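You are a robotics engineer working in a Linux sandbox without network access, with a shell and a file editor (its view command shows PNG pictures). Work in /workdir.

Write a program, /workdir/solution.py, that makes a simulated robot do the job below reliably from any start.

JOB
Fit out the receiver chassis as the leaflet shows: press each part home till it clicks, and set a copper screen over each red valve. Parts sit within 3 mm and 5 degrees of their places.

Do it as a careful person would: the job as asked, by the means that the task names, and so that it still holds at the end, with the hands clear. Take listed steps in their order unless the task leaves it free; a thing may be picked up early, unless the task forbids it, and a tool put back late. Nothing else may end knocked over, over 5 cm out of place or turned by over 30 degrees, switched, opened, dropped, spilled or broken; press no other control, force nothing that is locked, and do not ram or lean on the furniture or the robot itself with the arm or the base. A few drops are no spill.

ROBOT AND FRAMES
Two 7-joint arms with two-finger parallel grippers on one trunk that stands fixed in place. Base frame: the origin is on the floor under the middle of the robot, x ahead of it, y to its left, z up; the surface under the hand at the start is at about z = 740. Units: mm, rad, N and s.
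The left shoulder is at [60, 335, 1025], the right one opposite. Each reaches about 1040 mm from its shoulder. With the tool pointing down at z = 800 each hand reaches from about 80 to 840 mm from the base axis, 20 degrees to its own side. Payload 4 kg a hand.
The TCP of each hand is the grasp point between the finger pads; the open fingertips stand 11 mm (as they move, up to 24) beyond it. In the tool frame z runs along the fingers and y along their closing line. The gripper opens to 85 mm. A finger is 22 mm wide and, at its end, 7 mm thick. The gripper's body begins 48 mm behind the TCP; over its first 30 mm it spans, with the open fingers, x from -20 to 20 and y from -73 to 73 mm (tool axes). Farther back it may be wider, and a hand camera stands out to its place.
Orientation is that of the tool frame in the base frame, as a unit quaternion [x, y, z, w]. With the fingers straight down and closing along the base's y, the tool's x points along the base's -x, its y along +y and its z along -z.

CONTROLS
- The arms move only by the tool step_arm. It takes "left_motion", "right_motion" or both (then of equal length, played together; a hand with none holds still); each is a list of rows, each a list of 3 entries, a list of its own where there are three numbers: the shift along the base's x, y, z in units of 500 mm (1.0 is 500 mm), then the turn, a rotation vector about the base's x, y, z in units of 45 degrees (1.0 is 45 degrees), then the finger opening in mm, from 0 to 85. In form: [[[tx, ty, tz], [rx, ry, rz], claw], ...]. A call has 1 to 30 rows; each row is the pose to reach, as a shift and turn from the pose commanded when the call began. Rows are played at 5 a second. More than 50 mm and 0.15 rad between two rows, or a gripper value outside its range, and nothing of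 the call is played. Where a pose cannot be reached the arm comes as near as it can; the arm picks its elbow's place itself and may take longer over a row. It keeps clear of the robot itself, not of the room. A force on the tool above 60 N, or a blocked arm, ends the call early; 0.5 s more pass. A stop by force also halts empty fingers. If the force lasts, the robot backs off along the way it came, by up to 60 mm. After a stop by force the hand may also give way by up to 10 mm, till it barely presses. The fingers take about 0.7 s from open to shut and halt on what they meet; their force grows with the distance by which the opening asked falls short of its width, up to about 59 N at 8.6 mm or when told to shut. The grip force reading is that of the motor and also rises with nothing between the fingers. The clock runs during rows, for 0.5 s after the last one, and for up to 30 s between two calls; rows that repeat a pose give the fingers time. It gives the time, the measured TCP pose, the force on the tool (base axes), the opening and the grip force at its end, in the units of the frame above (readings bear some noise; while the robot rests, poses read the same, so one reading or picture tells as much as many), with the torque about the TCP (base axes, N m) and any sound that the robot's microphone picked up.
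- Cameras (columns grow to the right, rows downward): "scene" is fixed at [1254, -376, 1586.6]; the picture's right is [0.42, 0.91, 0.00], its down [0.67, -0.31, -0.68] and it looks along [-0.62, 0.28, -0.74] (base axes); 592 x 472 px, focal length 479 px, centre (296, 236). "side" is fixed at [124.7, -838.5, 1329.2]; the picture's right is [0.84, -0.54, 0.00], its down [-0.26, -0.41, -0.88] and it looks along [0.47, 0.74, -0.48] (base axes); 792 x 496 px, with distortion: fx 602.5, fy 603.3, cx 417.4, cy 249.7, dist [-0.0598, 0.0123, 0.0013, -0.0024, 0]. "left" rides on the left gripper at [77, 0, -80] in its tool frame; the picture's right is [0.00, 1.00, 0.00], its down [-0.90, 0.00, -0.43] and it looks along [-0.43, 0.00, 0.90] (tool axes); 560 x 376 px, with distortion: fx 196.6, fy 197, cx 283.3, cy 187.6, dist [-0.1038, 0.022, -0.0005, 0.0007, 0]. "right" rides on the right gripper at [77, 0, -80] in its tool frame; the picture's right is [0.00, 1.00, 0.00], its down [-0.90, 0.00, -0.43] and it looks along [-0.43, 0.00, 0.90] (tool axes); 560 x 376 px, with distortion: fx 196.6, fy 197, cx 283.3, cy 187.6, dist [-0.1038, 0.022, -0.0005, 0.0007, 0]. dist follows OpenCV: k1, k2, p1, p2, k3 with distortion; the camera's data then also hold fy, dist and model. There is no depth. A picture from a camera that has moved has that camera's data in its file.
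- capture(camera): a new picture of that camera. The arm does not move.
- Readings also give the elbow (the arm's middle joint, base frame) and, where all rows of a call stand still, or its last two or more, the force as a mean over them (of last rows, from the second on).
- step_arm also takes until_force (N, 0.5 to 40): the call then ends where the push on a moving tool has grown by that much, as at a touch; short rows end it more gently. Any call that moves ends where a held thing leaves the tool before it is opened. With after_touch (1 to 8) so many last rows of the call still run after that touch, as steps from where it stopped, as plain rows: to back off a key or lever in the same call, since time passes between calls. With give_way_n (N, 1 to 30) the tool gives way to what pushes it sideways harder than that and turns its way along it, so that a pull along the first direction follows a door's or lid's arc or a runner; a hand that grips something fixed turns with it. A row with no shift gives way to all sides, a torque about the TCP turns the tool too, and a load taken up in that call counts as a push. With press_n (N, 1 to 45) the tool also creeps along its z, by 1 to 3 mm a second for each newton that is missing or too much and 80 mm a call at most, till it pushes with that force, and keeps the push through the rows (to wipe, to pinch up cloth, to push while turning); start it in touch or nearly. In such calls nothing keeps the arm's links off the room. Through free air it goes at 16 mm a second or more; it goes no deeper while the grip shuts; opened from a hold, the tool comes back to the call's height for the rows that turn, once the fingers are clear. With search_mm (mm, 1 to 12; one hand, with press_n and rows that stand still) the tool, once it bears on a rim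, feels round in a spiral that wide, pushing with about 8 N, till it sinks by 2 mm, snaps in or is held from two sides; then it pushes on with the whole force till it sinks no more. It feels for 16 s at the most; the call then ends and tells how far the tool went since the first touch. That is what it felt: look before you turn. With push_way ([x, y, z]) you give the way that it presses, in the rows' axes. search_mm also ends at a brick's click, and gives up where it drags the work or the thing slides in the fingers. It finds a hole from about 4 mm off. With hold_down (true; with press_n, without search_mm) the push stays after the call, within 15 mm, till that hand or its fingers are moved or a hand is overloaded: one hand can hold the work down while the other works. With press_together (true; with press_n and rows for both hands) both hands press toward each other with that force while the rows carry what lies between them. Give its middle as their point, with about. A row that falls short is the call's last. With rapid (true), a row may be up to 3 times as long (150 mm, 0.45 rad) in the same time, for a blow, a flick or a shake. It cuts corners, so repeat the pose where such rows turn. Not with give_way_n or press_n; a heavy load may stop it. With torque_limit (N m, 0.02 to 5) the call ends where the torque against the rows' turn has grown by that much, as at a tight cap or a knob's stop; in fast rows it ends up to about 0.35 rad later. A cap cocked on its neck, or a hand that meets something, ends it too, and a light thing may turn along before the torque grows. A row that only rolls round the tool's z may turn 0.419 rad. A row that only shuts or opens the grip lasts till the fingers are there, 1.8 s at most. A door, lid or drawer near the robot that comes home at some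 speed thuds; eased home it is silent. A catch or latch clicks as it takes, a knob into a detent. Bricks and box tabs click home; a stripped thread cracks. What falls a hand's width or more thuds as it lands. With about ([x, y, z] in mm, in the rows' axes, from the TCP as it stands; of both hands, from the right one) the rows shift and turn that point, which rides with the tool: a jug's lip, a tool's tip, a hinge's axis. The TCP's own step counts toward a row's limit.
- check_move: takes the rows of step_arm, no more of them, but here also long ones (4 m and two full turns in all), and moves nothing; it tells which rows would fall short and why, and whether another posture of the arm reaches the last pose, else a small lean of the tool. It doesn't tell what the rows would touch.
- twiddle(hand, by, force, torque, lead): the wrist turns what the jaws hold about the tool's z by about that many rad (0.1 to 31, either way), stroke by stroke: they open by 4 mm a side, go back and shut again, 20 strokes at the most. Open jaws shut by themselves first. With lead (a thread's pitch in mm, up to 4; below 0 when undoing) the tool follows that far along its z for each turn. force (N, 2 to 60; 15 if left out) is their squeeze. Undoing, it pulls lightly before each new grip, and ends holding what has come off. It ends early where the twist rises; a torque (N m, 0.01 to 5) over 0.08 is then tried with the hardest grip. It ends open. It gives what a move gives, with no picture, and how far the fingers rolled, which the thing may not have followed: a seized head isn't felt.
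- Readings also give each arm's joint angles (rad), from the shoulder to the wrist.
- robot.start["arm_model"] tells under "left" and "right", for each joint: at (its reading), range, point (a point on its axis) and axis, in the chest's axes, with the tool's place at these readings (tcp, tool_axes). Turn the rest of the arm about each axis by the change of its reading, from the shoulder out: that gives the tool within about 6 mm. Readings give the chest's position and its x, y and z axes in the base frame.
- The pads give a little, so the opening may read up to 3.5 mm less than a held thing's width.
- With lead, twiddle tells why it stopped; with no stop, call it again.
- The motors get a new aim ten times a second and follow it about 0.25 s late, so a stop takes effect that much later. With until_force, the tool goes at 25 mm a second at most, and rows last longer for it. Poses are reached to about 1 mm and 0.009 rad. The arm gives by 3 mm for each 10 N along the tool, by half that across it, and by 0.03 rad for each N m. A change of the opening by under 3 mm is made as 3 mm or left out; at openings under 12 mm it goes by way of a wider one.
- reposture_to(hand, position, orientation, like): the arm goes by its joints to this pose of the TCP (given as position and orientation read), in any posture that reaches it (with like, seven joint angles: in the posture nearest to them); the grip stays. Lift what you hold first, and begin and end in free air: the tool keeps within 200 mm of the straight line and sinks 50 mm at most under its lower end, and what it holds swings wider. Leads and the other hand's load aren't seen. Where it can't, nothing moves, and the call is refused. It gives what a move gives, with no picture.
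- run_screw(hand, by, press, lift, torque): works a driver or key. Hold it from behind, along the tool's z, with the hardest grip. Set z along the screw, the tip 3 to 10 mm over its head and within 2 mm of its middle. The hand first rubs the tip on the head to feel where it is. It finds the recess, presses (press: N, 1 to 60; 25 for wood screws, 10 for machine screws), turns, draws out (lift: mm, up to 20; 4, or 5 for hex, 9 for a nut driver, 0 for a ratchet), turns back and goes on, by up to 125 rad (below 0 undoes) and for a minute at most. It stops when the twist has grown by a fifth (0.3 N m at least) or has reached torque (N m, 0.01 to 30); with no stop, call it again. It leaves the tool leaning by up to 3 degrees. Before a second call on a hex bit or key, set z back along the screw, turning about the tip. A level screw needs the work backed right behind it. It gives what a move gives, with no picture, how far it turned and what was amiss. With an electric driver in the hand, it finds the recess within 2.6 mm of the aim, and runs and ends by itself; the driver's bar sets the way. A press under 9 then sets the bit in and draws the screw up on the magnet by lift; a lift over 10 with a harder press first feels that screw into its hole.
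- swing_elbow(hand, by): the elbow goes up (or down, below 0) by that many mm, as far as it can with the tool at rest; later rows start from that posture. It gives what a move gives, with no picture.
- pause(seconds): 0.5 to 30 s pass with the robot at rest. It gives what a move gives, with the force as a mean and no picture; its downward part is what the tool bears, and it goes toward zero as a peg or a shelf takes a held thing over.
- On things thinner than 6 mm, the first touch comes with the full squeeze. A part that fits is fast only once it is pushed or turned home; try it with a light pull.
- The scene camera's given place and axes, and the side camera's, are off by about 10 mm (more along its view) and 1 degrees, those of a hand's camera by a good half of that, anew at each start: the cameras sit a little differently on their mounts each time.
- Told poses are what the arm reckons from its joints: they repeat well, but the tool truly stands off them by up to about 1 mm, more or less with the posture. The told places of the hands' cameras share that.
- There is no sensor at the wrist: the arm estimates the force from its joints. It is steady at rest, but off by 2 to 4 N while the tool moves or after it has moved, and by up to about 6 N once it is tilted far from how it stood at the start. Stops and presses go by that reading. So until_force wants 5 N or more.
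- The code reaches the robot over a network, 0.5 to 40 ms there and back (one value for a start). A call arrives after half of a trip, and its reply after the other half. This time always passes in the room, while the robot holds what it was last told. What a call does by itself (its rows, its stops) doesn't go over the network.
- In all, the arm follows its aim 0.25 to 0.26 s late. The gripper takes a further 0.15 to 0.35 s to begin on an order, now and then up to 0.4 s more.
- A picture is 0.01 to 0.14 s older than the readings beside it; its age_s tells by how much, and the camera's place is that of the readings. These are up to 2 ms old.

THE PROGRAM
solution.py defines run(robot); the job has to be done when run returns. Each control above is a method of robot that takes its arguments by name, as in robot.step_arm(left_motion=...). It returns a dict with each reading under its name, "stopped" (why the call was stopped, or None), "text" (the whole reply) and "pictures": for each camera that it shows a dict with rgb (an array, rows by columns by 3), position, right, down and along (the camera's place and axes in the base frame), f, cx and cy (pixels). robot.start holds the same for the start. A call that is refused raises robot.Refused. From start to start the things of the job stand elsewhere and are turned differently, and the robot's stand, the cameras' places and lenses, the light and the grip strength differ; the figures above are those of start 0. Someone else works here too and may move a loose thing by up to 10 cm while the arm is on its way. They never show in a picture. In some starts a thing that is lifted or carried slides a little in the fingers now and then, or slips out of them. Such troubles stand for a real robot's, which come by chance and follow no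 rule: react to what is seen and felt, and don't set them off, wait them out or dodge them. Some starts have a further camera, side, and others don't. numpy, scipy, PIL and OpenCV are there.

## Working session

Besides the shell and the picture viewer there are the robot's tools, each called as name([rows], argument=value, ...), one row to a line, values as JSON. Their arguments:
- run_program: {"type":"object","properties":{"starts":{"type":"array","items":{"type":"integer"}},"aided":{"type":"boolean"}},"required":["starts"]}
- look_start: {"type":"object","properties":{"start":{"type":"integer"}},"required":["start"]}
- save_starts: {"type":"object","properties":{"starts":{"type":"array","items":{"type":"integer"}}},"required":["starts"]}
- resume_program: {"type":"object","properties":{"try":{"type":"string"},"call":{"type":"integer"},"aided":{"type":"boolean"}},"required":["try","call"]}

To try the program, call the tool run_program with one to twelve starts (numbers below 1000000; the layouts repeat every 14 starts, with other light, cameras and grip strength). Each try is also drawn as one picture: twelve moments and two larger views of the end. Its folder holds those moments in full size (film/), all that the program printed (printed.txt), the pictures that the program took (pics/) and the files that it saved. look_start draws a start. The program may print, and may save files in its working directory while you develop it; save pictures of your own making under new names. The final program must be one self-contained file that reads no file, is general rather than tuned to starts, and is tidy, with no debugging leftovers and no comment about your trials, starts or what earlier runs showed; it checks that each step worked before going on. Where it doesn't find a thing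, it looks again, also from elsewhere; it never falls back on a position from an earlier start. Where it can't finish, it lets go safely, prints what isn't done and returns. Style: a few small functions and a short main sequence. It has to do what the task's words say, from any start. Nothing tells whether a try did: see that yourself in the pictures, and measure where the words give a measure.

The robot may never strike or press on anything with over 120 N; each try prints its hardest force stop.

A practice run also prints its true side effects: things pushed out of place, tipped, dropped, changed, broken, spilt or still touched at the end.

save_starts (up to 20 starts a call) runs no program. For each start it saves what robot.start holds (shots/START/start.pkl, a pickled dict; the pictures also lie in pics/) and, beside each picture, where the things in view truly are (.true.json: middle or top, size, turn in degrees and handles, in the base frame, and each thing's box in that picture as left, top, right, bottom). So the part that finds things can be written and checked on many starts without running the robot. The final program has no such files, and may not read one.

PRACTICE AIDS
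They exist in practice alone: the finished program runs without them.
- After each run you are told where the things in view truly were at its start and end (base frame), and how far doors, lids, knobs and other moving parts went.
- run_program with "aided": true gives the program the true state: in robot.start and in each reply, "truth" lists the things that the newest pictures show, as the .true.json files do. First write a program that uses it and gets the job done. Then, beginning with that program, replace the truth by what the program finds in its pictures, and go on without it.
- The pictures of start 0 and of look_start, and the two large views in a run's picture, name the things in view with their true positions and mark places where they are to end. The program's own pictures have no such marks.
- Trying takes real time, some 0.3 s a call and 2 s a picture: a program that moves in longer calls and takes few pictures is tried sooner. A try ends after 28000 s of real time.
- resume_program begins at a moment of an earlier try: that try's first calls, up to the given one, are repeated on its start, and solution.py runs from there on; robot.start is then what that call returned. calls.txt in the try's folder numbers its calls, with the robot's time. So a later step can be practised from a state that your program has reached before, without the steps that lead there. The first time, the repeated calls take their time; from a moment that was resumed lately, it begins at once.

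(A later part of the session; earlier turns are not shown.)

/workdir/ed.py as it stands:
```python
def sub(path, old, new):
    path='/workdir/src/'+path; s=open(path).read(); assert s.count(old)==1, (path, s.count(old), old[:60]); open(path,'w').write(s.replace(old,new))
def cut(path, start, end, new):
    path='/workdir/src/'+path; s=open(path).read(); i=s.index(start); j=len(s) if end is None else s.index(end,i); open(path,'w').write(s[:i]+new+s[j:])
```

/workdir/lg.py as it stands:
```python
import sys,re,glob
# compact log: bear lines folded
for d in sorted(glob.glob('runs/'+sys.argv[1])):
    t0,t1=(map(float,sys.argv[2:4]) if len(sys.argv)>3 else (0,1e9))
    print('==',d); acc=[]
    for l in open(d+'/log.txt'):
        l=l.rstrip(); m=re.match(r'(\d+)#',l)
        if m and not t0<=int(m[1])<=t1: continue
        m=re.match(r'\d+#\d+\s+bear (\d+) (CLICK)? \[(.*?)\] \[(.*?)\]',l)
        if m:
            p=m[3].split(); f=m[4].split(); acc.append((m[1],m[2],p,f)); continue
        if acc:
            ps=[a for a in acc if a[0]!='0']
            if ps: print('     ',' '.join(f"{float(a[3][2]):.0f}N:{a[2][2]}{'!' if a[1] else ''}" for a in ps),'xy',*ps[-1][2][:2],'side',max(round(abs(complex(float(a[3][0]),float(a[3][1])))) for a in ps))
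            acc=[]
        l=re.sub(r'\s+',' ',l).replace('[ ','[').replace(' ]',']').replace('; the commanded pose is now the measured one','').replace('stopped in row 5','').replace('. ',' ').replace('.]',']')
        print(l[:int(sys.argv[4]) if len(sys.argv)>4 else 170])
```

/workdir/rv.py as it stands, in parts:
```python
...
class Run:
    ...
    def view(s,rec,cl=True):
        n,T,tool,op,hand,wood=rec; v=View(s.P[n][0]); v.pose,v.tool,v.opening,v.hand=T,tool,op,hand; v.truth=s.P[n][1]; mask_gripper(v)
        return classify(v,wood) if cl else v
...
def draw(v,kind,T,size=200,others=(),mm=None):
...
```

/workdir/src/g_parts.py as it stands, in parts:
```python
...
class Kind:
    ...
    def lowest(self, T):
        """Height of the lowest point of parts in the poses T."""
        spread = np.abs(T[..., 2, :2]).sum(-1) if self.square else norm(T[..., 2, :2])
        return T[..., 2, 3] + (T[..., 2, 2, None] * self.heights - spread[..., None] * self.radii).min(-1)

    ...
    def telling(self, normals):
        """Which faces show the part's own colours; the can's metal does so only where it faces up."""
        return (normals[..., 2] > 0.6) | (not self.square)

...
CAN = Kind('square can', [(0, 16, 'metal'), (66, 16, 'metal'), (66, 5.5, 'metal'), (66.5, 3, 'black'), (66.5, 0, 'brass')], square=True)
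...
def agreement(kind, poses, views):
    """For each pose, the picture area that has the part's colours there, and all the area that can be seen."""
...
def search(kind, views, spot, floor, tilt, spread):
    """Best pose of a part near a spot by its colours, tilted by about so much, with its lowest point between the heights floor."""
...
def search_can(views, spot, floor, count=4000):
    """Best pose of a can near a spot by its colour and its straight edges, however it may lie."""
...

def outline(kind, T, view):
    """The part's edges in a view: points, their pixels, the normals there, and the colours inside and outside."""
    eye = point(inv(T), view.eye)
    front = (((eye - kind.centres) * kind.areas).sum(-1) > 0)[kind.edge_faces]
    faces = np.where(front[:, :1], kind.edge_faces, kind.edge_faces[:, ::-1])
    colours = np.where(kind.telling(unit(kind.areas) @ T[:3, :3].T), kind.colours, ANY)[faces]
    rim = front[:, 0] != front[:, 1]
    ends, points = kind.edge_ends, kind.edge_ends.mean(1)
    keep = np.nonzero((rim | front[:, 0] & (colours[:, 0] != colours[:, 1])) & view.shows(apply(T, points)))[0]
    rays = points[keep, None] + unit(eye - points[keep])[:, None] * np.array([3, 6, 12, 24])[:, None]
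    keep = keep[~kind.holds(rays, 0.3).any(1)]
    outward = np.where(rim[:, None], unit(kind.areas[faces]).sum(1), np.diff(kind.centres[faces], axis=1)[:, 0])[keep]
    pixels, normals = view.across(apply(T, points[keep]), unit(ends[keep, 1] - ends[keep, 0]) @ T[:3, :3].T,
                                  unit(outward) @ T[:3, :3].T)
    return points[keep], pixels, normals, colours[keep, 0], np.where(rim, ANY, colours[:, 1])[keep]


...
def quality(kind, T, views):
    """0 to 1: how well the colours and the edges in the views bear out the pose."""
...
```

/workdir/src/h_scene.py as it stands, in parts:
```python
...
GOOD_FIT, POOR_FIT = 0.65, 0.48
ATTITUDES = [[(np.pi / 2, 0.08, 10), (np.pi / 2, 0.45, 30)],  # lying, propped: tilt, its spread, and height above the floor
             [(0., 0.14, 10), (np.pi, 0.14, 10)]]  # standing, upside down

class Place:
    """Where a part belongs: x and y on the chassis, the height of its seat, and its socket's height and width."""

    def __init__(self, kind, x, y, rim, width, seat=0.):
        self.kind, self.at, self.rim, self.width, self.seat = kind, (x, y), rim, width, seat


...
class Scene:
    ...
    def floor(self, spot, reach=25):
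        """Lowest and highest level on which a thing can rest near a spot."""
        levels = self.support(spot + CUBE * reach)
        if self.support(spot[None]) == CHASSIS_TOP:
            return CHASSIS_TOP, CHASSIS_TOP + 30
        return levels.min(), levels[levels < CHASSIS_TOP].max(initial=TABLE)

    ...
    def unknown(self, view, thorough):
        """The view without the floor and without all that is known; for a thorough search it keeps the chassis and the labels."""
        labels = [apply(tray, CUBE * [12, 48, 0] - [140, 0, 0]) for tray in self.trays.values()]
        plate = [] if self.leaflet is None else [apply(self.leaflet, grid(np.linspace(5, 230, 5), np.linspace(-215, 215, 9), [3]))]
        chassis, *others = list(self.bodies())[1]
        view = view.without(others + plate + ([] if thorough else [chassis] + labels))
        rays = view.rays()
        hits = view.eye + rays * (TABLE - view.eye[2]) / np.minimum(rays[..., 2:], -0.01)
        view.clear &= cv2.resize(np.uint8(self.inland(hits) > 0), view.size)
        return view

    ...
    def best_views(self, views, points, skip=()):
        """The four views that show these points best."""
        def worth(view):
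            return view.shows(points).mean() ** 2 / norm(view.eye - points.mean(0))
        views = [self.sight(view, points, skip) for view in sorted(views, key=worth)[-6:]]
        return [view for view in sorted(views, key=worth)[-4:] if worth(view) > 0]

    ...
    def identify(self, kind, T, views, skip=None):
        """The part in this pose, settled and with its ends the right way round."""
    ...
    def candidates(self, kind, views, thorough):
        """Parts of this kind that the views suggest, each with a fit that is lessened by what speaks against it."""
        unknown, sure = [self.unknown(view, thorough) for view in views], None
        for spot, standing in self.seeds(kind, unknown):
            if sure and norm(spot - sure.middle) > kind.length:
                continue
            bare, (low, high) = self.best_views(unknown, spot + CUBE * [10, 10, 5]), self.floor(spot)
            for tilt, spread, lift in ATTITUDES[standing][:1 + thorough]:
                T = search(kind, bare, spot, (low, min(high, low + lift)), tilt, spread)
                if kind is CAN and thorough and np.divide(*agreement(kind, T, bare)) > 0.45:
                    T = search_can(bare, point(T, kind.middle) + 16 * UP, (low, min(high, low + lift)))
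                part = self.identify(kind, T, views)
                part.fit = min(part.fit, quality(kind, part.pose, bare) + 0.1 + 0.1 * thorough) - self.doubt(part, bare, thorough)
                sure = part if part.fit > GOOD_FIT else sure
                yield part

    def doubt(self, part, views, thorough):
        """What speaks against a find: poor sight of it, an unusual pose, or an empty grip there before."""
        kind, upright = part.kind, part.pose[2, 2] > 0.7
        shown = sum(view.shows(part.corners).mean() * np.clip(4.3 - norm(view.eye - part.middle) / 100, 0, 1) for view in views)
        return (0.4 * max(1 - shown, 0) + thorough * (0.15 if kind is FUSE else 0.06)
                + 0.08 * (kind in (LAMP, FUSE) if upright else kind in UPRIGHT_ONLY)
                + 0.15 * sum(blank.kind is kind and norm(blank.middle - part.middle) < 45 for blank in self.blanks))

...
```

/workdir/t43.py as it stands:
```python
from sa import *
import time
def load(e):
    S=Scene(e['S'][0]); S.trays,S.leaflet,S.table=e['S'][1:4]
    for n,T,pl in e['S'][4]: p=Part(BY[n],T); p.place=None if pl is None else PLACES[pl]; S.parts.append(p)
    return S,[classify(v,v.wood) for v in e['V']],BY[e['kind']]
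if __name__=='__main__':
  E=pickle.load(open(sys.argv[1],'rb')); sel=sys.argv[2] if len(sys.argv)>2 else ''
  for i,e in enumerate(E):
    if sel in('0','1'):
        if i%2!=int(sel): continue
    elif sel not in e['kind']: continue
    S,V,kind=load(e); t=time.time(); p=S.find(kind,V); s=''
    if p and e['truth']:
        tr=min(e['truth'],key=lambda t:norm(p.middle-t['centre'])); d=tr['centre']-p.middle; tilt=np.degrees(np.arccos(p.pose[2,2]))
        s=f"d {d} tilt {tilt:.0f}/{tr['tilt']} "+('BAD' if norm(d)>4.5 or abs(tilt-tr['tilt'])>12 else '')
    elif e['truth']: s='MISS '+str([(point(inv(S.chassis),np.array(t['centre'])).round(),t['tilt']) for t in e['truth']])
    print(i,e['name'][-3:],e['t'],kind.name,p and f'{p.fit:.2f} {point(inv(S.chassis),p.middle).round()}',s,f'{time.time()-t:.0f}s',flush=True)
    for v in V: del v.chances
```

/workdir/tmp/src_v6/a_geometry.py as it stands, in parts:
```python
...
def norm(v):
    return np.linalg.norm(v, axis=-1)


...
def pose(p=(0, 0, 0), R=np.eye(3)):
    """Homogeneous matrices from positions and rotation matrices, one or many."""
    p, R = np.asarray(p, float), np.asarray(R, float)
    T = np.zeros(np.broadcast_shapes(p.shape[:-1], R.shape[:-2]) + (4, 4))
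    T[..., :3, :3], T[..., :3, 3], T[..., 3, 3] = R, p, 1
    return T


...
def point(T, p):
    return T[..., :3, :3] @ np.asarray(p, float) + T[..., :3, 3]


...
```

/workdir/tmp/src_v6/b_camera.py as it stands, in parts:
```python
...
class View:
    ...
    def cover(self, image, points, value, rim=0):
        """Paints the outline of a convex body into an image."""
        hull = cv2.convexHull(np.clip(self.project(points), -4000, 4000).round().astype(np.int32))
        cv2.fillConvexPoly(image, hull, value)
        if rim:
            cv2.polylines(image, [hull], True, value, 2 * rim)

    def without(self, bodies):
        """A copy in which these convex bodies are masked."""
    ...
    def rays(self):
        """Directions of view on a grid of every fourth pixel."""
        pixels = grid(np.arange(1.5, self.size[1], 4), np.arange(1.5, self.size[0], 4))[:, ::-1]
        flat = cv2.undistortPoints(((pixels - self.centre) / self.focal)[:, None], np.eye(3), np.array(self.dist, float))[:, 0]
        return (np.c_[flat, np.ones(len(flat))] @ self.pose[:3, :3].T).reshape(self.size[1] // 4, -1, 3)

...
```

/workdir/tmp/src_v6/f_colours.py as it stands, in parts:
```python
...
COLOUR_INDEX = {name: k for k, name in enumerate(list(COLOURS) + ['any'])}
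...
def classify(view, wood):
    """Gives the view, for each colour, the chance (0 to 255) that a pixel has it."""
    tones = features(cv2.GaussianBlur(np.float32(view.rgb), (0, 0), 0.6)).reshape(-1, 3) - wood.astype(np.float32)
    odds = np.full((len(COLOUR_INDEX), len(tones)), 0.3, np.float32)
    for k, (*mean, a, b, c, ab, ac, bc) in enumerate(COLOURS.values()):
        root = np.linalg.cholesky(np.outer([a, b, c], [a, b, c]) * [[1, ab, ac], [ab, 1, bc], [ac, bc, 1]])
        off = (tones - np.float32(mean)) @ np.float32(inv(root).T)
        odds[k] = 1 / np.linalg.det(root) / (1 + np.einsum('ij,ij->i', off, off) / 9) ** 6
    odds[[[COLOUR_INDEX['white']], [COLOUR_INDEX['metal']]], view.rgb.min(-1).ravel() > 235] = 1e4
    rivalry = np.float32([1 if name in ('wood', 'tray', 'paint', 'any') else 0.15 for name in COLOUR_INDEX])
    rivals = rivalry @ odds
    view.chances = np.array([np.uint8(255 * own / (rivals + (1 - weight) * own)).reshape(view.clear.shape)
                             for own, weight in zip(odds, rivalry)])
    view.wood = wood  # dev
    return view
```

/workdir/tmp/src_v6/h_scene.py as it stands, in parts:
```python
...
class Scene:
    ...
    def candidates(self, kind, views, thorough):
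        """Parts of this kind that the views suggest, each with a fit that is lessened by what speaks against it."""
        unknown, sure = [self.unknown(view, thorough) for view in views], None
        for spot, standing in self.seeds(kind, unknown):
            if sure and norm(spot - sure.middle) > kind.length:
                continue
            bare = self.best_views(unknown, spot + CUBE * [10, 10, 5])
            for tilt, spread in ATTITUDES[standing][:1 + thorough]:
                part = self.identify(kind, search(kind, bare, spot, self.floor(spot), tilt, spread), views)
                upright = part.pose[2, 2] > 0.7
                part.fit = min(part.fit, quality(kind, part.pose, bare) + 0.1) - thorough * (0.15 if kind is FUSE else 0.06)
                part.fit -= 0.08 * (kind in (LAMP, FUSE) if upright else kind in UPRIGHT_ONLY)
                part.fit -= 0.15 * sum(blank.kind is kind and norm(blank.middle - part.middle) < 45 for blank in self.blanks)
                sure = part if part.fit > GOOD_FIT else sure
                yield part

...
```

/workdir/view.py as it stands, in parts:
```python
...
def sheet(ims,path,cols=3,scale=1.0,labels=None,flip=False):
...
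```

View /workdir/tmp/a.png

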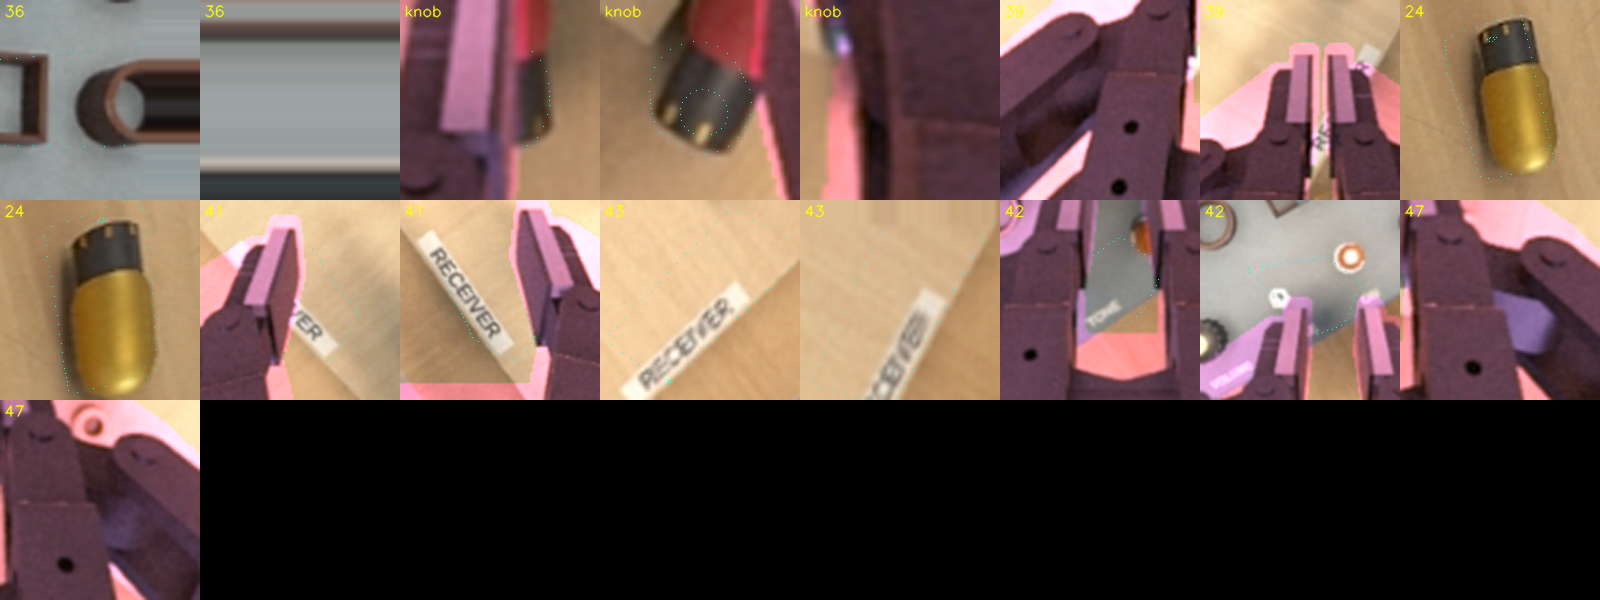

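```bash
cd /workdir; python - <<'EOF'
from ed import *
cut('h_scene.py',"""            bare, (low, high) = self.best_views""","""                part = self.identify(kind, T, views)""","""            bare = self.best_views(unknown, spot + CUBE * [10, 10, 5])
            for T in guesses(kind, bare, spot, self.floor(spot), standing, thorough):
""")
cut('h_scene.py',"ATTITUDES = [[","\n\nclass Place","")
sub('g_parts.py',"""def outline(kind, T, view):""","""def guesses(kind, views, spot, floor, standing, thorough):
    \"\"\"Likely poses of a part near a spot; to be thorough, also upside down or propped on something.\"\"\"
    low = floor[0], min(floor[1], floor[0] + 12)
    if thorough and kind is CAN:
        return [] if standing else [search_can(views, spot, low)]
    attitudes = [(low, 0., 0.14), (low, np.pi, 0.14)] if standing else [(low, np.pi / 2, 0.08), (floor, np.pi / 2, 0.45)]
    return [search(kind, views, spot, *attitude) for attitude in attitudes[:1 + thorough]]


def outline(kind, T, view):""")
sub('h_scene.py',"""        return (0.4 * max(1 - shown, 0) + thorough""","""        part.shown = shown  # dev
        return (0.5 * max(1 + 0.5 * thorough - shown, 0) + thorough""")
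EOF
sed -i 's/p and f.{p.fit:.2f} /p and f'"'"'{p.fit:.2f} sh{p.shown:.1f} /' t43.py; grep -n "sh{" t43.py | cut -c1-80
export OMP_NUM_THREADS=1 OPENBLAS_NUM_THREADS=1; (python t43.py tmp/ev.pkl 0 > tmp/o0.txt & python t43.py tmp/ev.pkl 1 > tmp/o1.txt; wait); sort -n tmp/o0.txt tmp/o1.txt > tmp/new.txt; cut -c1-120 tmp/new.txt
```

```text
18:    print(i,e['name'][-3:],e['t'],kind.name,p and f'{p.fit:.2f} sh{p.shown:.1
0 129 166 large knob 0.74 sh2.0 [-71.  59.  20.] d [-0.   1.3  0.5] tilt 18/29  6s
1 129 658 lamp 0.81 sh2.7 [ -10. -239.  -28.]  1s
2 129 923 capacitor 0.78 sh2.4 [ -92. -357.  -21.] d [-0.5  0.2  0. ] tilt 90/90  1s
3 129 1040 square can 0.65 sh2.9 [-17.  12.  40.] d [-35.8 -82.2 -10.6] tilt 127/77 BAD 17s
4 129 1541 blue coil 0.93 sh3.0 [-50. 353. -21.] d [-0.   0.6 -0. ] tilt 90/90  2s
5 129 1856 red valve 0.93 sh2.0 [-81. 315. -20.] d [-0.5  0.7  0.4] tilt 90/90  1s
6 129 1965 copper screen None MISS [(array([ 740.,  559., -747.]), 180)] 1s
7 131 154 large knob 0.74 sh2.0 [-84. 102.  11.] d [-0.1 -0.  -0.1] tilt 0/0  5s
8 131 239 small knob 0.92 sh3.0 [-57. 342. -25.] d [-0.6 -0.2  0. ] tilt 0/0  2s
9 131 324 small knob 0.51 sh2.6 [ -74. -197.  -30.] d [-3.4 -3.4 -1.1] tilt 90/166 BAD 12s
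10 131 758 capacitor 0.89 sh3.0 [ 184. -157.  -29.] d [-0.3 -0.5  0. ] tilt 90/90  2s
11 131 946 square can 0.58 sh2.7 [ 29. 196. -17.] d [ 0.6  8.1 -5.7] tilt 94/91 BAD 19s
12 131 1291 blue coil None MISS [(array([ -97.,  115., -769.]), 90)] 0s
13 131 1898 red valve 0.66 sh0.6 [121. 305. -20.] d [ -84.4 -244.1   35.5] tilt 90/90 BAD 1s
14 131 2585 copper screen 0.77 sh2.7 [-111. -202.   -1.] d [-0.8  0.2  0. ] tilt 16/16  1s
15 131 2688 gold valve 0.78 sh2.1 [ -21. -225.  -21.] d [-0.4  0.2  0.5] tilt 90/90  1s
16 131 2792 clear valve 0.59 sh2.9 [ -63. -126.   16.] d [-0.9  0.1 -0.5] tilt 90/90  14s
17 131 3003 clear valve 0.81 sh2.6 [  -7. -245.  -21.] d [ 0.4 -0.2  0.5] tilt 90/90  2s
18 131 3974 red valve 0.85 sh2.7 [  6. -30.  25.] d [-0.3 -0.1  0. ] tilt 85/85  2s
19 131 4141 copper screen 0.77 sh2.8 [-77. 502.  -7.] d [-0.1 -0.1  0. ] tilt 0/0  2s
20 132 155 large knob 0.84 sh3.0 [ 31. 213. -25.] d [-0.8  0.3  0. ] tilt 0/0  1s
21 132 221 small knob None MISS [(array([-276.,  -64., -773.]), 0)] 11s
22 132 350 capacitor 0.89 sh2.9 [  14. -276.  -21.] d [ 0.3 -1.   0. ] tilt 90/90  1s
23 132 702 fuse 0.84 sh3.0 [  41. -375.  -27.]  1s
24 132 1076 capacitor 0.86 sh2.6 [  19. -230.  -21.] d [ 0.  -0.4  0. ] tilt 90/90  1s
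25 132 1202 square can 0.73 sh1.9 [-33. 142.  21.] d [-0.3 -0.7  0.1] tilt 90/90  9s
26 132 1329 square can 0.72 sh2.9 [ -3. -57.  26.] d [-0.9 -0.3 -0.5] tilt 87/95  10s
27 132 1523 square can 0.69 sh2.7 [ -2. -90.  37.] d [0.2 0.3 0.4] tilt 161/159  13s
28 132 1844 blue coil 0.85 sh3.0 [-64. 322. -21.] d [ 0.  -0.5  0.1] tilt 90/90  1s
29 132 1945 green coil 0.84 sh2.0 [-71. 419. -21.] d [0.6 0.5 0.1] tilt 90/90  2s
30 132 2107 red valve 0.73 sh1.9 [-36.  28.  16.] d [ 0.2 -0.7  0.5] tilt 90/90  2s
31 132 2414 copper screen 0.93 sh1.6 [-156.  -91.  -23.] d [ 0.1 -0.4 -0. ] tilt 90/90  1s
32 132 2454 copper screen 0.75 sh2.8 [-79. 231.   1.] d [0.2 0.7 0. ] tilt 0/0  2s
33 132 2493 copper screen 0.92 sh2.0 [-10. 311.   1.] d [0.4 0.8 0. ] tilt 0/180 BAD 1s
34 132 2578 copper screen 0.90 sh1.6 [-197.  -92.  -23.] d [0.1 0.1 0. ] tilt 90/90  1s
35 132 2771 clear valve None MISS [(array([-11165.,  -9536., -60827.]), 159)] 9s
36 133 150 large knob 0.84 sh2.5 [-47. 252. -20.] d [ 0.4 -0.8 -1.2] tilt 151/160  1s
37 133 362 small knob 0.57 sh2.0 [-173.  195.  -30.] d [93.   9.9 -0. ] tilt 90/143 BAD 13s
38 133 526 small knob 0.55 sh3.0 [-25. 191. -33.] d [0.1 0.5 3. ] tilt 180/90 BAD 9s
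39 133 808 fuse 0.82 sh3.0 [ -57. -385.  -27.]  1s
40 133 978 lamp None  4s
41 133 1436 capacitor 0.76 sh2.6 [ -69. -232.  -21.] d [ 0.2  0.9 -0. ] tilt 90/90  1s
42 133 1522 square can 0.70 sh2.6 [  -3. -107.   43.] d [-1.9  1.7 -0.9] tilt 2/0  9s
43 133 1663 square can 0.66 sh2.6 [-47. -33.  22.] d [-0.2 -0.6  1.6] tilt 91/87  10s
44 133 2481 red valve 0.84 sh2.0 [-30. 170.  16.] d [ 0.7  0.2 -0.6] tilt 90/90  4s
45 133 3004 clear valve 0.76 sh2.0 [-48. 285. -20.] d [ 0.1 -1.2  0.5] tilt 90/90  2s
46 133 3100 clear valve None MISS [(array([  12., -105.,   23.]), 95)] 15s
47 133 3255 square can 0.70 sh2.9 [-29. -55.  20.] d [-1.   0.1  0.9] tilt 96/99  6s
```

```bash
cd /workdir; cat > t50.py <<'EOF'
from t43 import *
E=pickle.load(open('tmp/ev.pkl','rb')); ims=[]; lab=[]
for i in map(int,sys.argv[1].split(',')):
    e=E[i]; S,V,kind=load(e); c=sorted([p for k in range(2) for p in S.candidates(kind,V,True)],key=lambda p:-p.fit)
    seen=[]
    for p in c:
        if all(norm(p.middle-q.middle)>15 for q in seen) and len(seen)<3:
            seen.append(p); print(i,round(p.fit,2),round(quality(kind,p.pose,V),2),np.divide(*agreement(kind,p.pose,V)).round(2),point(inv(S.chassis),p.middle),p.pose[2,:3].round(1),kind.lowest(p.pose).round(),round(p.shown,1))
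            ims+=[draw(v,kind,p.pose,200) for v in V]+[np.zeros((200,200,3),np.uint8)]*(3-len(V)); lab+=[f'{i} {p.fit:.2f}']*3
sheet(ims,sys.argv[2],9,labels=lab)
EOF
export OMP_NUM_THREADS=1 OPENBLAS_NUM_THREADS=1; python t50.py 3,46,37,40 tmp/a.png
```

```text
3 0.53 0.7 0.66 [-52.9 -70.5  28.8] [-0.7 -0.7  0.2] 784.0 1.4
3 0.3 0.44 1.0 [-7.7 16.9 39.9] [ 0.5  0.6 -0.6] 786.0 3.0
3 0.29 0.43 0.63 [-20.5 -73.4  38.2] [ 0.6  0.5 -0.6] 784.0 2.7
46 0.59 0.65 0.77 [  11.5 -105.3   23.1] [ 1.   0.  -0.1] 788.0 2.6
46 0.36 0.42 0.52 [  49.3 -150.6   40.7] [ 0.6  0.2 -0.8] 786.0 2.9
46 0.33 0.39 0.67 [ -3.5 -93.1  15.5] [-1.   0.1  0. ] 784.0 1.8
37 0.57 0.71 0.74 [-174.9  196.3  -30. ] [-1.  -0.1  0. ] 740.0 2.0
37 0.3 0.36 0.66 [-74.1 190.9 -33. ] [ 0.  0. -1.] 740.0 2.0
37 0.17 0.31 0.31 [  1.9 -68.6  17.8] [-0.8  0.   0.6] 784.0 2.1
40 0.41 0.47 0.38 [ -48.1 -261.   -28. ] [-1. -0.  0.] 748.0 2.8
40 -0.81 0.06 0.02 [ 257.4 -282.2  -27.2] [ 0.  0. -1.] 740.0 0.0
```

View /workdir/tmp/a.png

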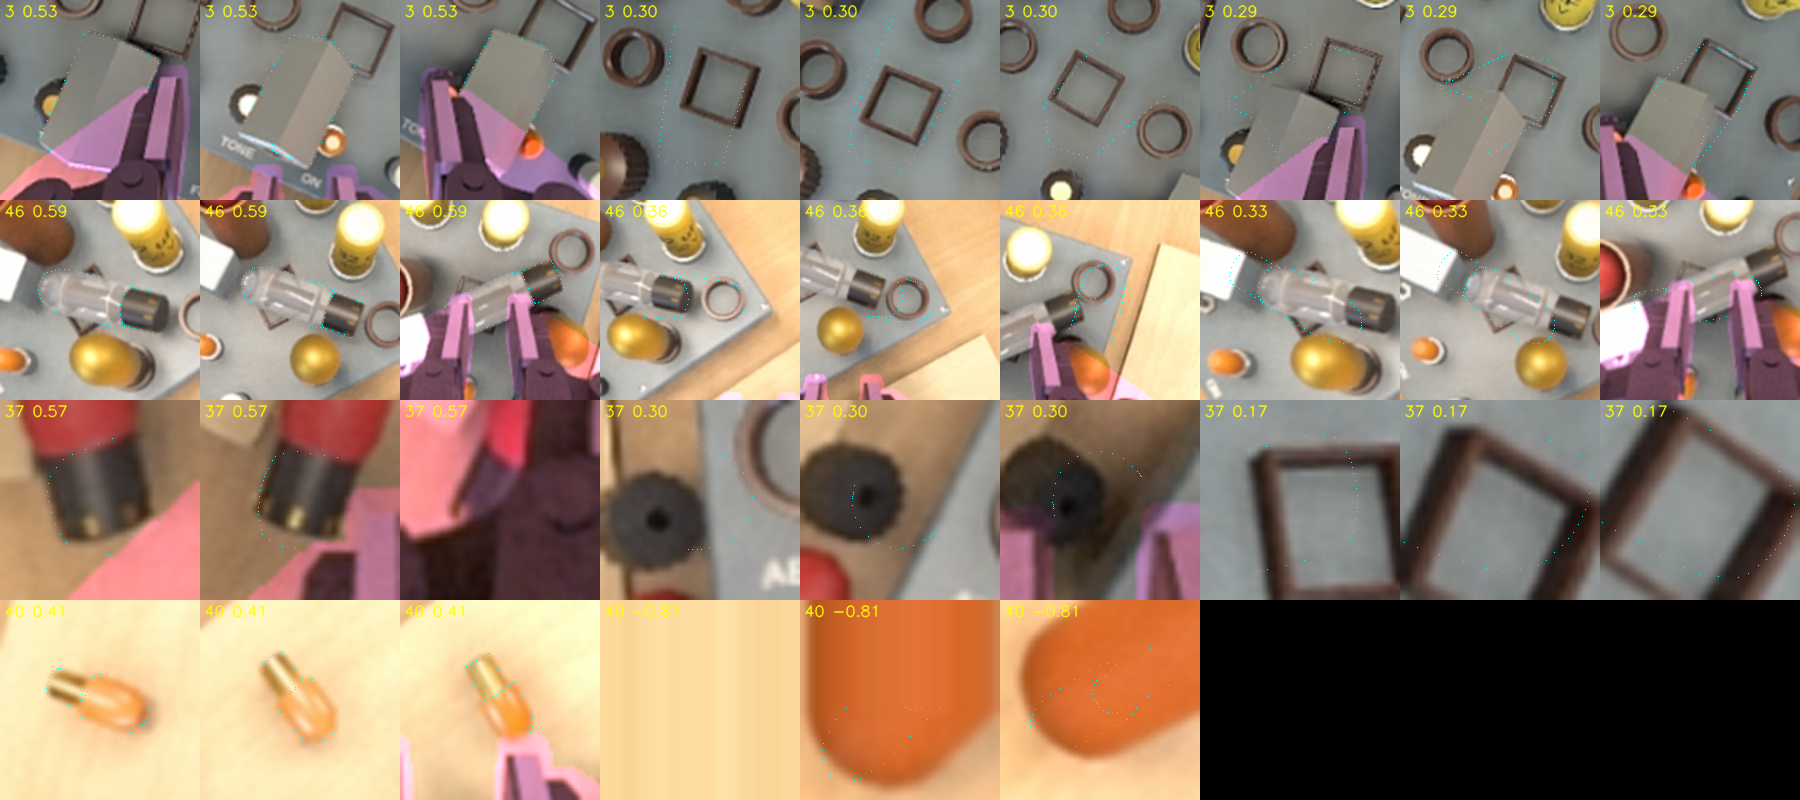

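```bash
cd /workdir; python - <<'EOF'
from ed import *
sub('g_parts.py',"(normals[..., 2] > 0.6)","(normals[..., 2] > 0.55)")
cut('h_scene.py',"""        view = view.without(others + plate""","""        rays = view.rays()""","""        view = view.without(others + plate + ([] if thorough else labels))
        beside = view.without([chassis]).clear
        if thorough:
            view.cover(beside, chassis[1::2], 1)
""")
sub('h_scene.py',"view.clear &= cv2.resize(","view.clear &= beside & cv2.resize(")
sub('h_scene.py',"for a thorough search it keeps the chassis and the labels.","for a thorough search it keeps the chassis's top and the labels.")
sub('f_colours.py',"""        off = (tones - np.float32(mean)) @ np.float32(inv(root).T)
""","""        off = tones - np.float32(mean)
        off[clipped, 0] = np.maximum(off[clipped, 0], 0)
        off = off @ np.float32(inv(root).T)
""")
sub('f_colours.py',"""    odds = np.full((len(COLOUR_INDEX), len(tones)), 0.3, np.float32)
""","""    odds, clipped = np.full((len(COLOUR_INDEX), len(tones)), 0.3, np.float32), view.rgb[..., 0].ravel() > 248
""")
EOF
export OMP_NUM_THREADS=1 OPENBLAS_NUM_THREADS=1; (python t43.py tmp/ev.pkl 0 > tmp/o0.txt & python t43.py tmp/ev.pkl 1 > tmp/o1.txt; wait); sort -n tmp/o0.txt tmp/o1.txt > tmp/new.txt; grep -E "can|knob|BAD|None|lamp|fuse|clear|133" tmp/new.txt | cut -c1-120
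```

```text
0 129 166 large knob 0.74 sh2.0 [-71.  59.  20.] d [-0.   1.3  0.5] tilt 18/29  7s
1 129 658 lamp 0.81 sh2.7 [ -10. -239.  -28.]  1s
3 129 1040 square can 0.57 sh1.6 [-52. -71.  27.] d [-0.8  0.1  2.1] tilt 98/77 BAD 29s
6 129 1965 copper screen None MISS [(array([ 740.,  559., -747.]), 180)] 0s
7 131 154 large knob 0.71 sh2.0 [-84. 102.  11.] d [-0.1 -0.  -0.1] tilt 0/0  6s
8 131 239 small knob 0.90 sh3.0 [-57. 341. -25.] d [-0.6 -0.1 -0. ] tilt 0/0  2s
9 131 324 small knob None MISS [(array([ -78., -201.,  -31.]), 166)] 13s
11 131 946 square can 0.58 sh2.7 [ 28. 197. -18.] d [ 1.9  7.7 -4.6] tilt 88/91 BAD 18s
12 131 1291 blue coil None MISS [(array([ -97.,  115., -769.]), 90)] 1s
16 131 2792 clear valve 0.58 sh2.6 [ -63. -126.   16.] d [-0.9  0.2 -0.5] tilt 90/90  15s
17 131 3003 clear valve 0.81 sh2.6 [  -7. -245.  -21.] d [ 0.4 -0.2  0.5] tilt 90/90  1s
20 132 155 large knob 0.83 sh3.0 [ 31. 213. -25.] d [-0.8  0.3  0. ] tilt 0/0  1s
21 132 221 small knob None MISS [(array([-276.,  -64., -773.]), 0)] 8s
23 132 702 fuse 0.83 sh3.0 [  41. -375.  -27.]  1s
25 132 1202 square can 0.73 sh1.7 [-33. 142.  21.] d [-0.3 -0.7  0.1] tilt 90/90  6s
26 132 1329 square can 0.72 sh2.9 [ -3. -57.  26.] d [-0.8 -0.2 -0.7] tilt 87/95  10s
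27 132 1523 square can 0.70 sh2.0 [ -2. -91.  37.] d [0.2 0.5 0.4] tilt 161/159  9s
33 132 2493 copper screen 0.91 sh2.0 [-10. 311.   1.] d [0.4 0.8 0. ] tilt 0/180 BAD 1s
35 132 2771 clear valve None MISS [(array([-11165.,  -9536., -60827.]), 159)] 9s
36 133 150 large knob 0.84 sh2.5 [-47. 252. -20.] d [ 0.4 -0.8 -1.2] tilt 151/160  1s
37 133 362 small knob 0.55 sh2.0 [-175.  196.  -30.] d [94.9  8.7 -0. ] tilt 90/143 BAD 10s
38 133 526 small knob 0.58 sh2.7 [-25. 190. -33.] d [0.3 1.3 3. ] tilt 180/90 BAD 7s
39 133 808 fuse 0.81 sh3.0 [ -57. -385.  -27.]  1s
40 133 978 lamp 0.56 sh2.8 [ -48. -261.  -28.]  3s
41 133 1436 capacitor 0.79 sh2.6 [ -69. -232.  -21.] d [0.2 0.9 0. ] tilt 90/90  1s
42 133 1522 square can 0.72 sh2.6 [  -4. -106.   43.] d [-1.3  1.1 -1.2] tilt 1/0  7s
43 133 1663 square can 0.65 sh2.5 [-47. -33.  23.] d [-0.1 -0.6  1.5] tilt 92/87  9s
44 133 2481 red valve 0.83 sh2.0 [-29. 171.  16.] d [ 0.5 -0.7 -0.6] tilt 90/90  4s
45 133 3004 clear valve 0.75 sh2.0 [-48. 285. -20.] d [ 0.  -1.2  0.5] tilt 90/90  1s
46 133 3100 clear valve None MISS [(array([  12., -105.,   23.]), 95)] 10s
47 133 3255 square can 0.71 sh2.9 [-29. -55.  20.] d [-1.2  0.4  0.9] tilt 96/99  7s
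```

```bash
cd /workdir; grep -h -B6 -A3 "STOP" runs/022_start129/log.txt | cut -c1-230 | head -50; grep -h "STOP" runs/022_start13[13]/log.txt | cut -c1-150;  grep -h "MISHAP" runs/022*/log.txt | cut -d' ' -f2- | sort | uniq -c
```

```text
877#463     bear 12  [-0.9  1.   0.4] [ 1.1  1.8 11.1] [-1.6  1.9 -7.9] [-0.3 -0.5 -0.1]
878#464     bear 42  [-1.   1.2  0.3] [ 0.9  1.3 15.1] [ -2.3   2.2 -12.9] [-0.4 -0.7 -0.1]
879#465     bear 42  [-1.   1.1  0.1] [-0.4  3.1 20.8] [ -3.1   2.3 -17.9] [-0.7 -0.9 -0.1]
880#466     bear 42  [-0.6  1.  -0.1] [ 0.1  1.8 24.9] [ -3.8   3.2 -22.9] [-1.2 -1.1 -0.2]
881#467     bear 42  [-1.   0.4 -0.8] [ 0.5  1.3 29. ] [ -4.7   3.5 -27.9] [-1.2 -1.4 -0.2]
882#468     bear 42 CLICK [-0.7  1.  -2.4] [-3.2  6.2 25.2] [ -5.4   3.9 -32.9] [ 0.3 -0.7  1. ]
883#469 STOP step_arm stopped in row 1 (left hand): the force on the tool passed its limit at 60 N (the readings are from after the  [-0.115, 1.23, -0.599, 1.117, -0.77, 0.63, 1.881] [-0.11, 1.218, -0.59, 1.127, -0.764, 0.618, 1.8
883#469     bear 0 CLICK [-1.2  1.5 -3.7] [-2.9  4.2 -2.1] [-1.2  1.5 -3.7] [ 1.  -0.2  1.6]
888#473   chassis [ 0.   0.7 -0. ] 0.82 95 106
888#473   seat 1 tilt [-0.4  0.3] q 0.82 | true [0.4 0.9 0.2] tilt 0
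      1   MISHAP no room for the fingers
      2   MISHAP real slip
     58   MISHAP test drop
      2   MISHAP the fingers did not close on the part
     15   MISHAP the fingers met something
      3   MISHAP the part did not click
      1   MISHAP the part did not go in
      6   MISHAP the part is not where it was
      2   MISHAP the part slipped or met something
```

```bash
cd /workdir; python lg.py 022_start131 3850 4130 | cut -c1-170 | grep -v everywhere | head -40; python lg.py 022_start132 2250 2420 | cut -c1-170 | head -30
```

```text
== runs/022_start131
3877#1809 red valve left fit [681.7 236.8 776.6] axis [4 6.6 6.3] angle -30.00 [-1.9 0 76.6] 5.06
3920#1817 close [0.1 -0.1 0.2] 0.63 q 0.89 0.96 | true [-2.8 -5.7 22.2] tilt 102
3926#1820 width 30.4 [-0.2 1.4 1] [-3 0.8 1.7]
3927#1821 skim 5 92.03 54.54
3941#1829 down [0.4 0.1 -3.8] [-0.8 -0.2 0.7] [0.5 -1.9 -1.1] 30.4
      0N:-9. xy -1.3 1. side 1
3957#1838 down [0.5 0.5 -4.5] [0.4 0 0.2] [-1 -1.9 0] 0.0
      0N:-9.7 xy -1.1 1. side 0
3969#1846 down [0.3 0.2 -4.4] [0.5 -0.7 -0.4] [-0.1 0.5 1.1] 0.0
      -0N:-9. xy -0.3 1.1 side 1
3974#1850 MISHAP the part did not click
4003#1861 chassis [0.2 -0 0] 0.29 385 396
4009#1867 near: red valve [648.3 20.4 808.4] [6.5 7.6 0.8] 0.83 | true [-0.3 -0.4 0.6] tilt 85
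4009#1867 looked 3 missing ['green coil', 'blue coil']
4009#1867 red valve left detour [648.3 20.4 808.4] axis [6.5 7.6 0.8] angle -105.00 [-18 0 39.8] 3.88
4023#1873 close [-0 0.3 0.5] 0.30 q 0.92 0.92 | true [-0.3 -0.6 0.2] tilt 85
4029#1876 width 30.8 [0.4 0.3 0.4] [-1.8 -2.2 1.2]
4030#1877 skim 6 47.39 45.00
4046#1886 down [0.3 0.1 -0.1] [-0.1 0.2 0.9] [0.7 0.3 -0.9] 30.8
4058#1897 near: red valve [579.2 557.1 755.4] [-9.1 -4.1 0] 0.89 | true [0.8 -0.1 0.6] tilt 90
4058#1897 looked 3 missing ['green coil', 'blue coil']
4058#1897 red valve left fit [579.2 557.1 755.4] axis [-9.1 -4.1 0] angle -60.00 [-15.6 0 57.9] 2.45
4069#1902 close [-0 -0.3 0] 0.24 q 0.94 0.93 | true [0.8 0.1 0.5] tilt 90
4075#1905 width 30.1 [0.5 0.5 -0.5] [-0.7 -0.7 1.1]
4076#1906 skim 8 5.00 55.45
4095#1917 down [-0.2 -0.3 9.2] [-0.5 1.6 0.1] [1.5 -2.6 -0.6] 30.1
      5N:6.9 8N:5.5 12N:4.7 13N:0.1! xy -0.6 0.3 side 2
4104#1926 chassis [0.9 0.1 0] 1.07 23 49
4104#1926 seat 1 tilt [2.7 0.9] q 0.88 | true [-0.5 0.3 0] tilt 0
4115#1935 seat 4 tilt [0.3 0.2] q 0.85 | true [-0.5 0.3 0] tilt 0
4115#1935 copper screen left fit [439.5 303.6 777] axis [0 -0 10] angle 0.00 [-0 0 52.6] 0.00
4126#1941 close [0.3 0.6 -0] 0.00 q 0.69 0.64 | true [-0.8 -0.2 0] tilt 0
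== runs/022_start132
2266#1162 search [-13.8 -0.7 10.5] [-1.2 0.7 9.9] None
      9N:10.6 15N:10.6 22N:10.8 29N:10.7 34N:10.4 40N:9.9 42N:9.8 xy -0.5 1.3 side 4
2278#1173 MISHAP the part did not go in
2278#1173 skim 8 7.28 45.00
2295#1184 down [0.2 -0 0.9] [1.5 0.1 0.8] [-5.8 -0.8 3.6] 29.9
2323#1201 chassis [0.6 0.2 0] 1.08 707 770
2330#1207 near: red valve [621.9 558.5 782] [0 -0 10] 0.80 | true [0.1 -0.5 -0] tilt 0
2330#1207 looked 3 missing ['square can']
2330#1207 red valve left fit [621.9 558.5 782] axis [0 -0 10] angle -15.00 [1.3 0 49] 0.07
2346#1213 close [-0.6 0 -0] 0.01 q 0.83 0.84 | true [0.6 -0.5 -0] tilt 0
2352#1216 width 29.9 [-0.4 0.5 0.3] [-2 0.1 3.4]
2354#1217 skim 7 5.00 56.56
2367#1227 down [0.6 -0.1 10.2] [-2.2 1.5 3.7] [-0.4 -1.1 2.3] 29.5
      4N:8.3 8N:6.6 11N:5.7 12N:5.4 13N:1.7! xy -0.7 0.1 side 3
2378#1237 chassis [0.8 0.3 -0] 1.53 135 170
2378#1237 seat 1 tilt [-1.3 -1] q 0.86 | true [-1.3 -1.1 1] tilt 3
2378#1237 copper screen left fit [466.6 -53.7 776.9] axis [-0 -0 10] angle 0.00 [-0 0 72.6] 0.00
2400#1242 close [0.1 0.2 0] 0.00 q 0.81 0.73 | true [-0.7 -0.5 0] tilt 0
2406#1245 width 42.1 [-0.4 0.2 -0.4] [-0.9 0.5 3.3]
2408#1246 skim 4 5.00 100.00
2410#1248 TEST DROP 0.32 [531.4 -42.8 893.4] [32.6 11.2 11.7]
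2414#1250 MISHAP test drop
```

```bash
cd /workdir && wc -l src/*.py && cat ed.py && cat build.py
```

```text
   133 src/a_geometry.py
   108 src/b_camera.py
   133 src/c_chassis.py
   102 src/d_arm.py
   153 src/e_motion.py
    82 src/f_colours.py
   266 src/g_parts.py
   310 src/h_scene.py
   162 src/i_plan.py
   172 src/j_look.py
   348 src/k_act.py
    57 src/x_collect.py
    49 src/x_dev.py
  2075 total
def sub(path, old, new):
    path='/workdir/src/'+path; s=open(path).read(); assert s.count(old)==1, (path, s.count(old), old[:60]); open(path,'w').write(s.replace(old,new))
def cut(path, start, end, new):
    path='/workdir/src/'+path; s=open(path).read(); i=s.index(start); j=len(s) if end is None else s.index(end,i); open(path,'w').write(s[:i]+new+s[j:])
import glob,re,sys
head='''"""Fits out the receiver chassis in the leaflet's order.

The hand cameras are calibrated on the chassis's sockets and the parts are found by their shape and colour. Each part is
taken, stood upright in its socket and pressed home till it clicks.
"""
import copy
from collections import namedtuple
from contextlib import suppress
from functools import cache

import cv2
import numpy as np
from scipy.ndimage import map_coordinates
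from scipy.optimize import least_squares
from scipy.spatial.transform import Rotation

cv2.setNumThreads(1)
'''
out=head
for f in sorted(glob.glob('/workdir/src/[a-w]_*.py')):
    L=[l for l in open(f).read().split('\n') if not re.match(r'(from|import) ',l) and not l.rstrip().endswith('# dev')]
    out+='\n\n'+'\n'.join(L).strip('\n')+'\n'
out=re.sub(r'\n{4,}','\n\n\n',out)
open(sys.argv[1] if len(sys.argv)>1 else '/workdir/tmp/final.py','w').write(out)
print(len(out.split('\n')),'lines; longest',max(map(len,out.split('\n'))))
```

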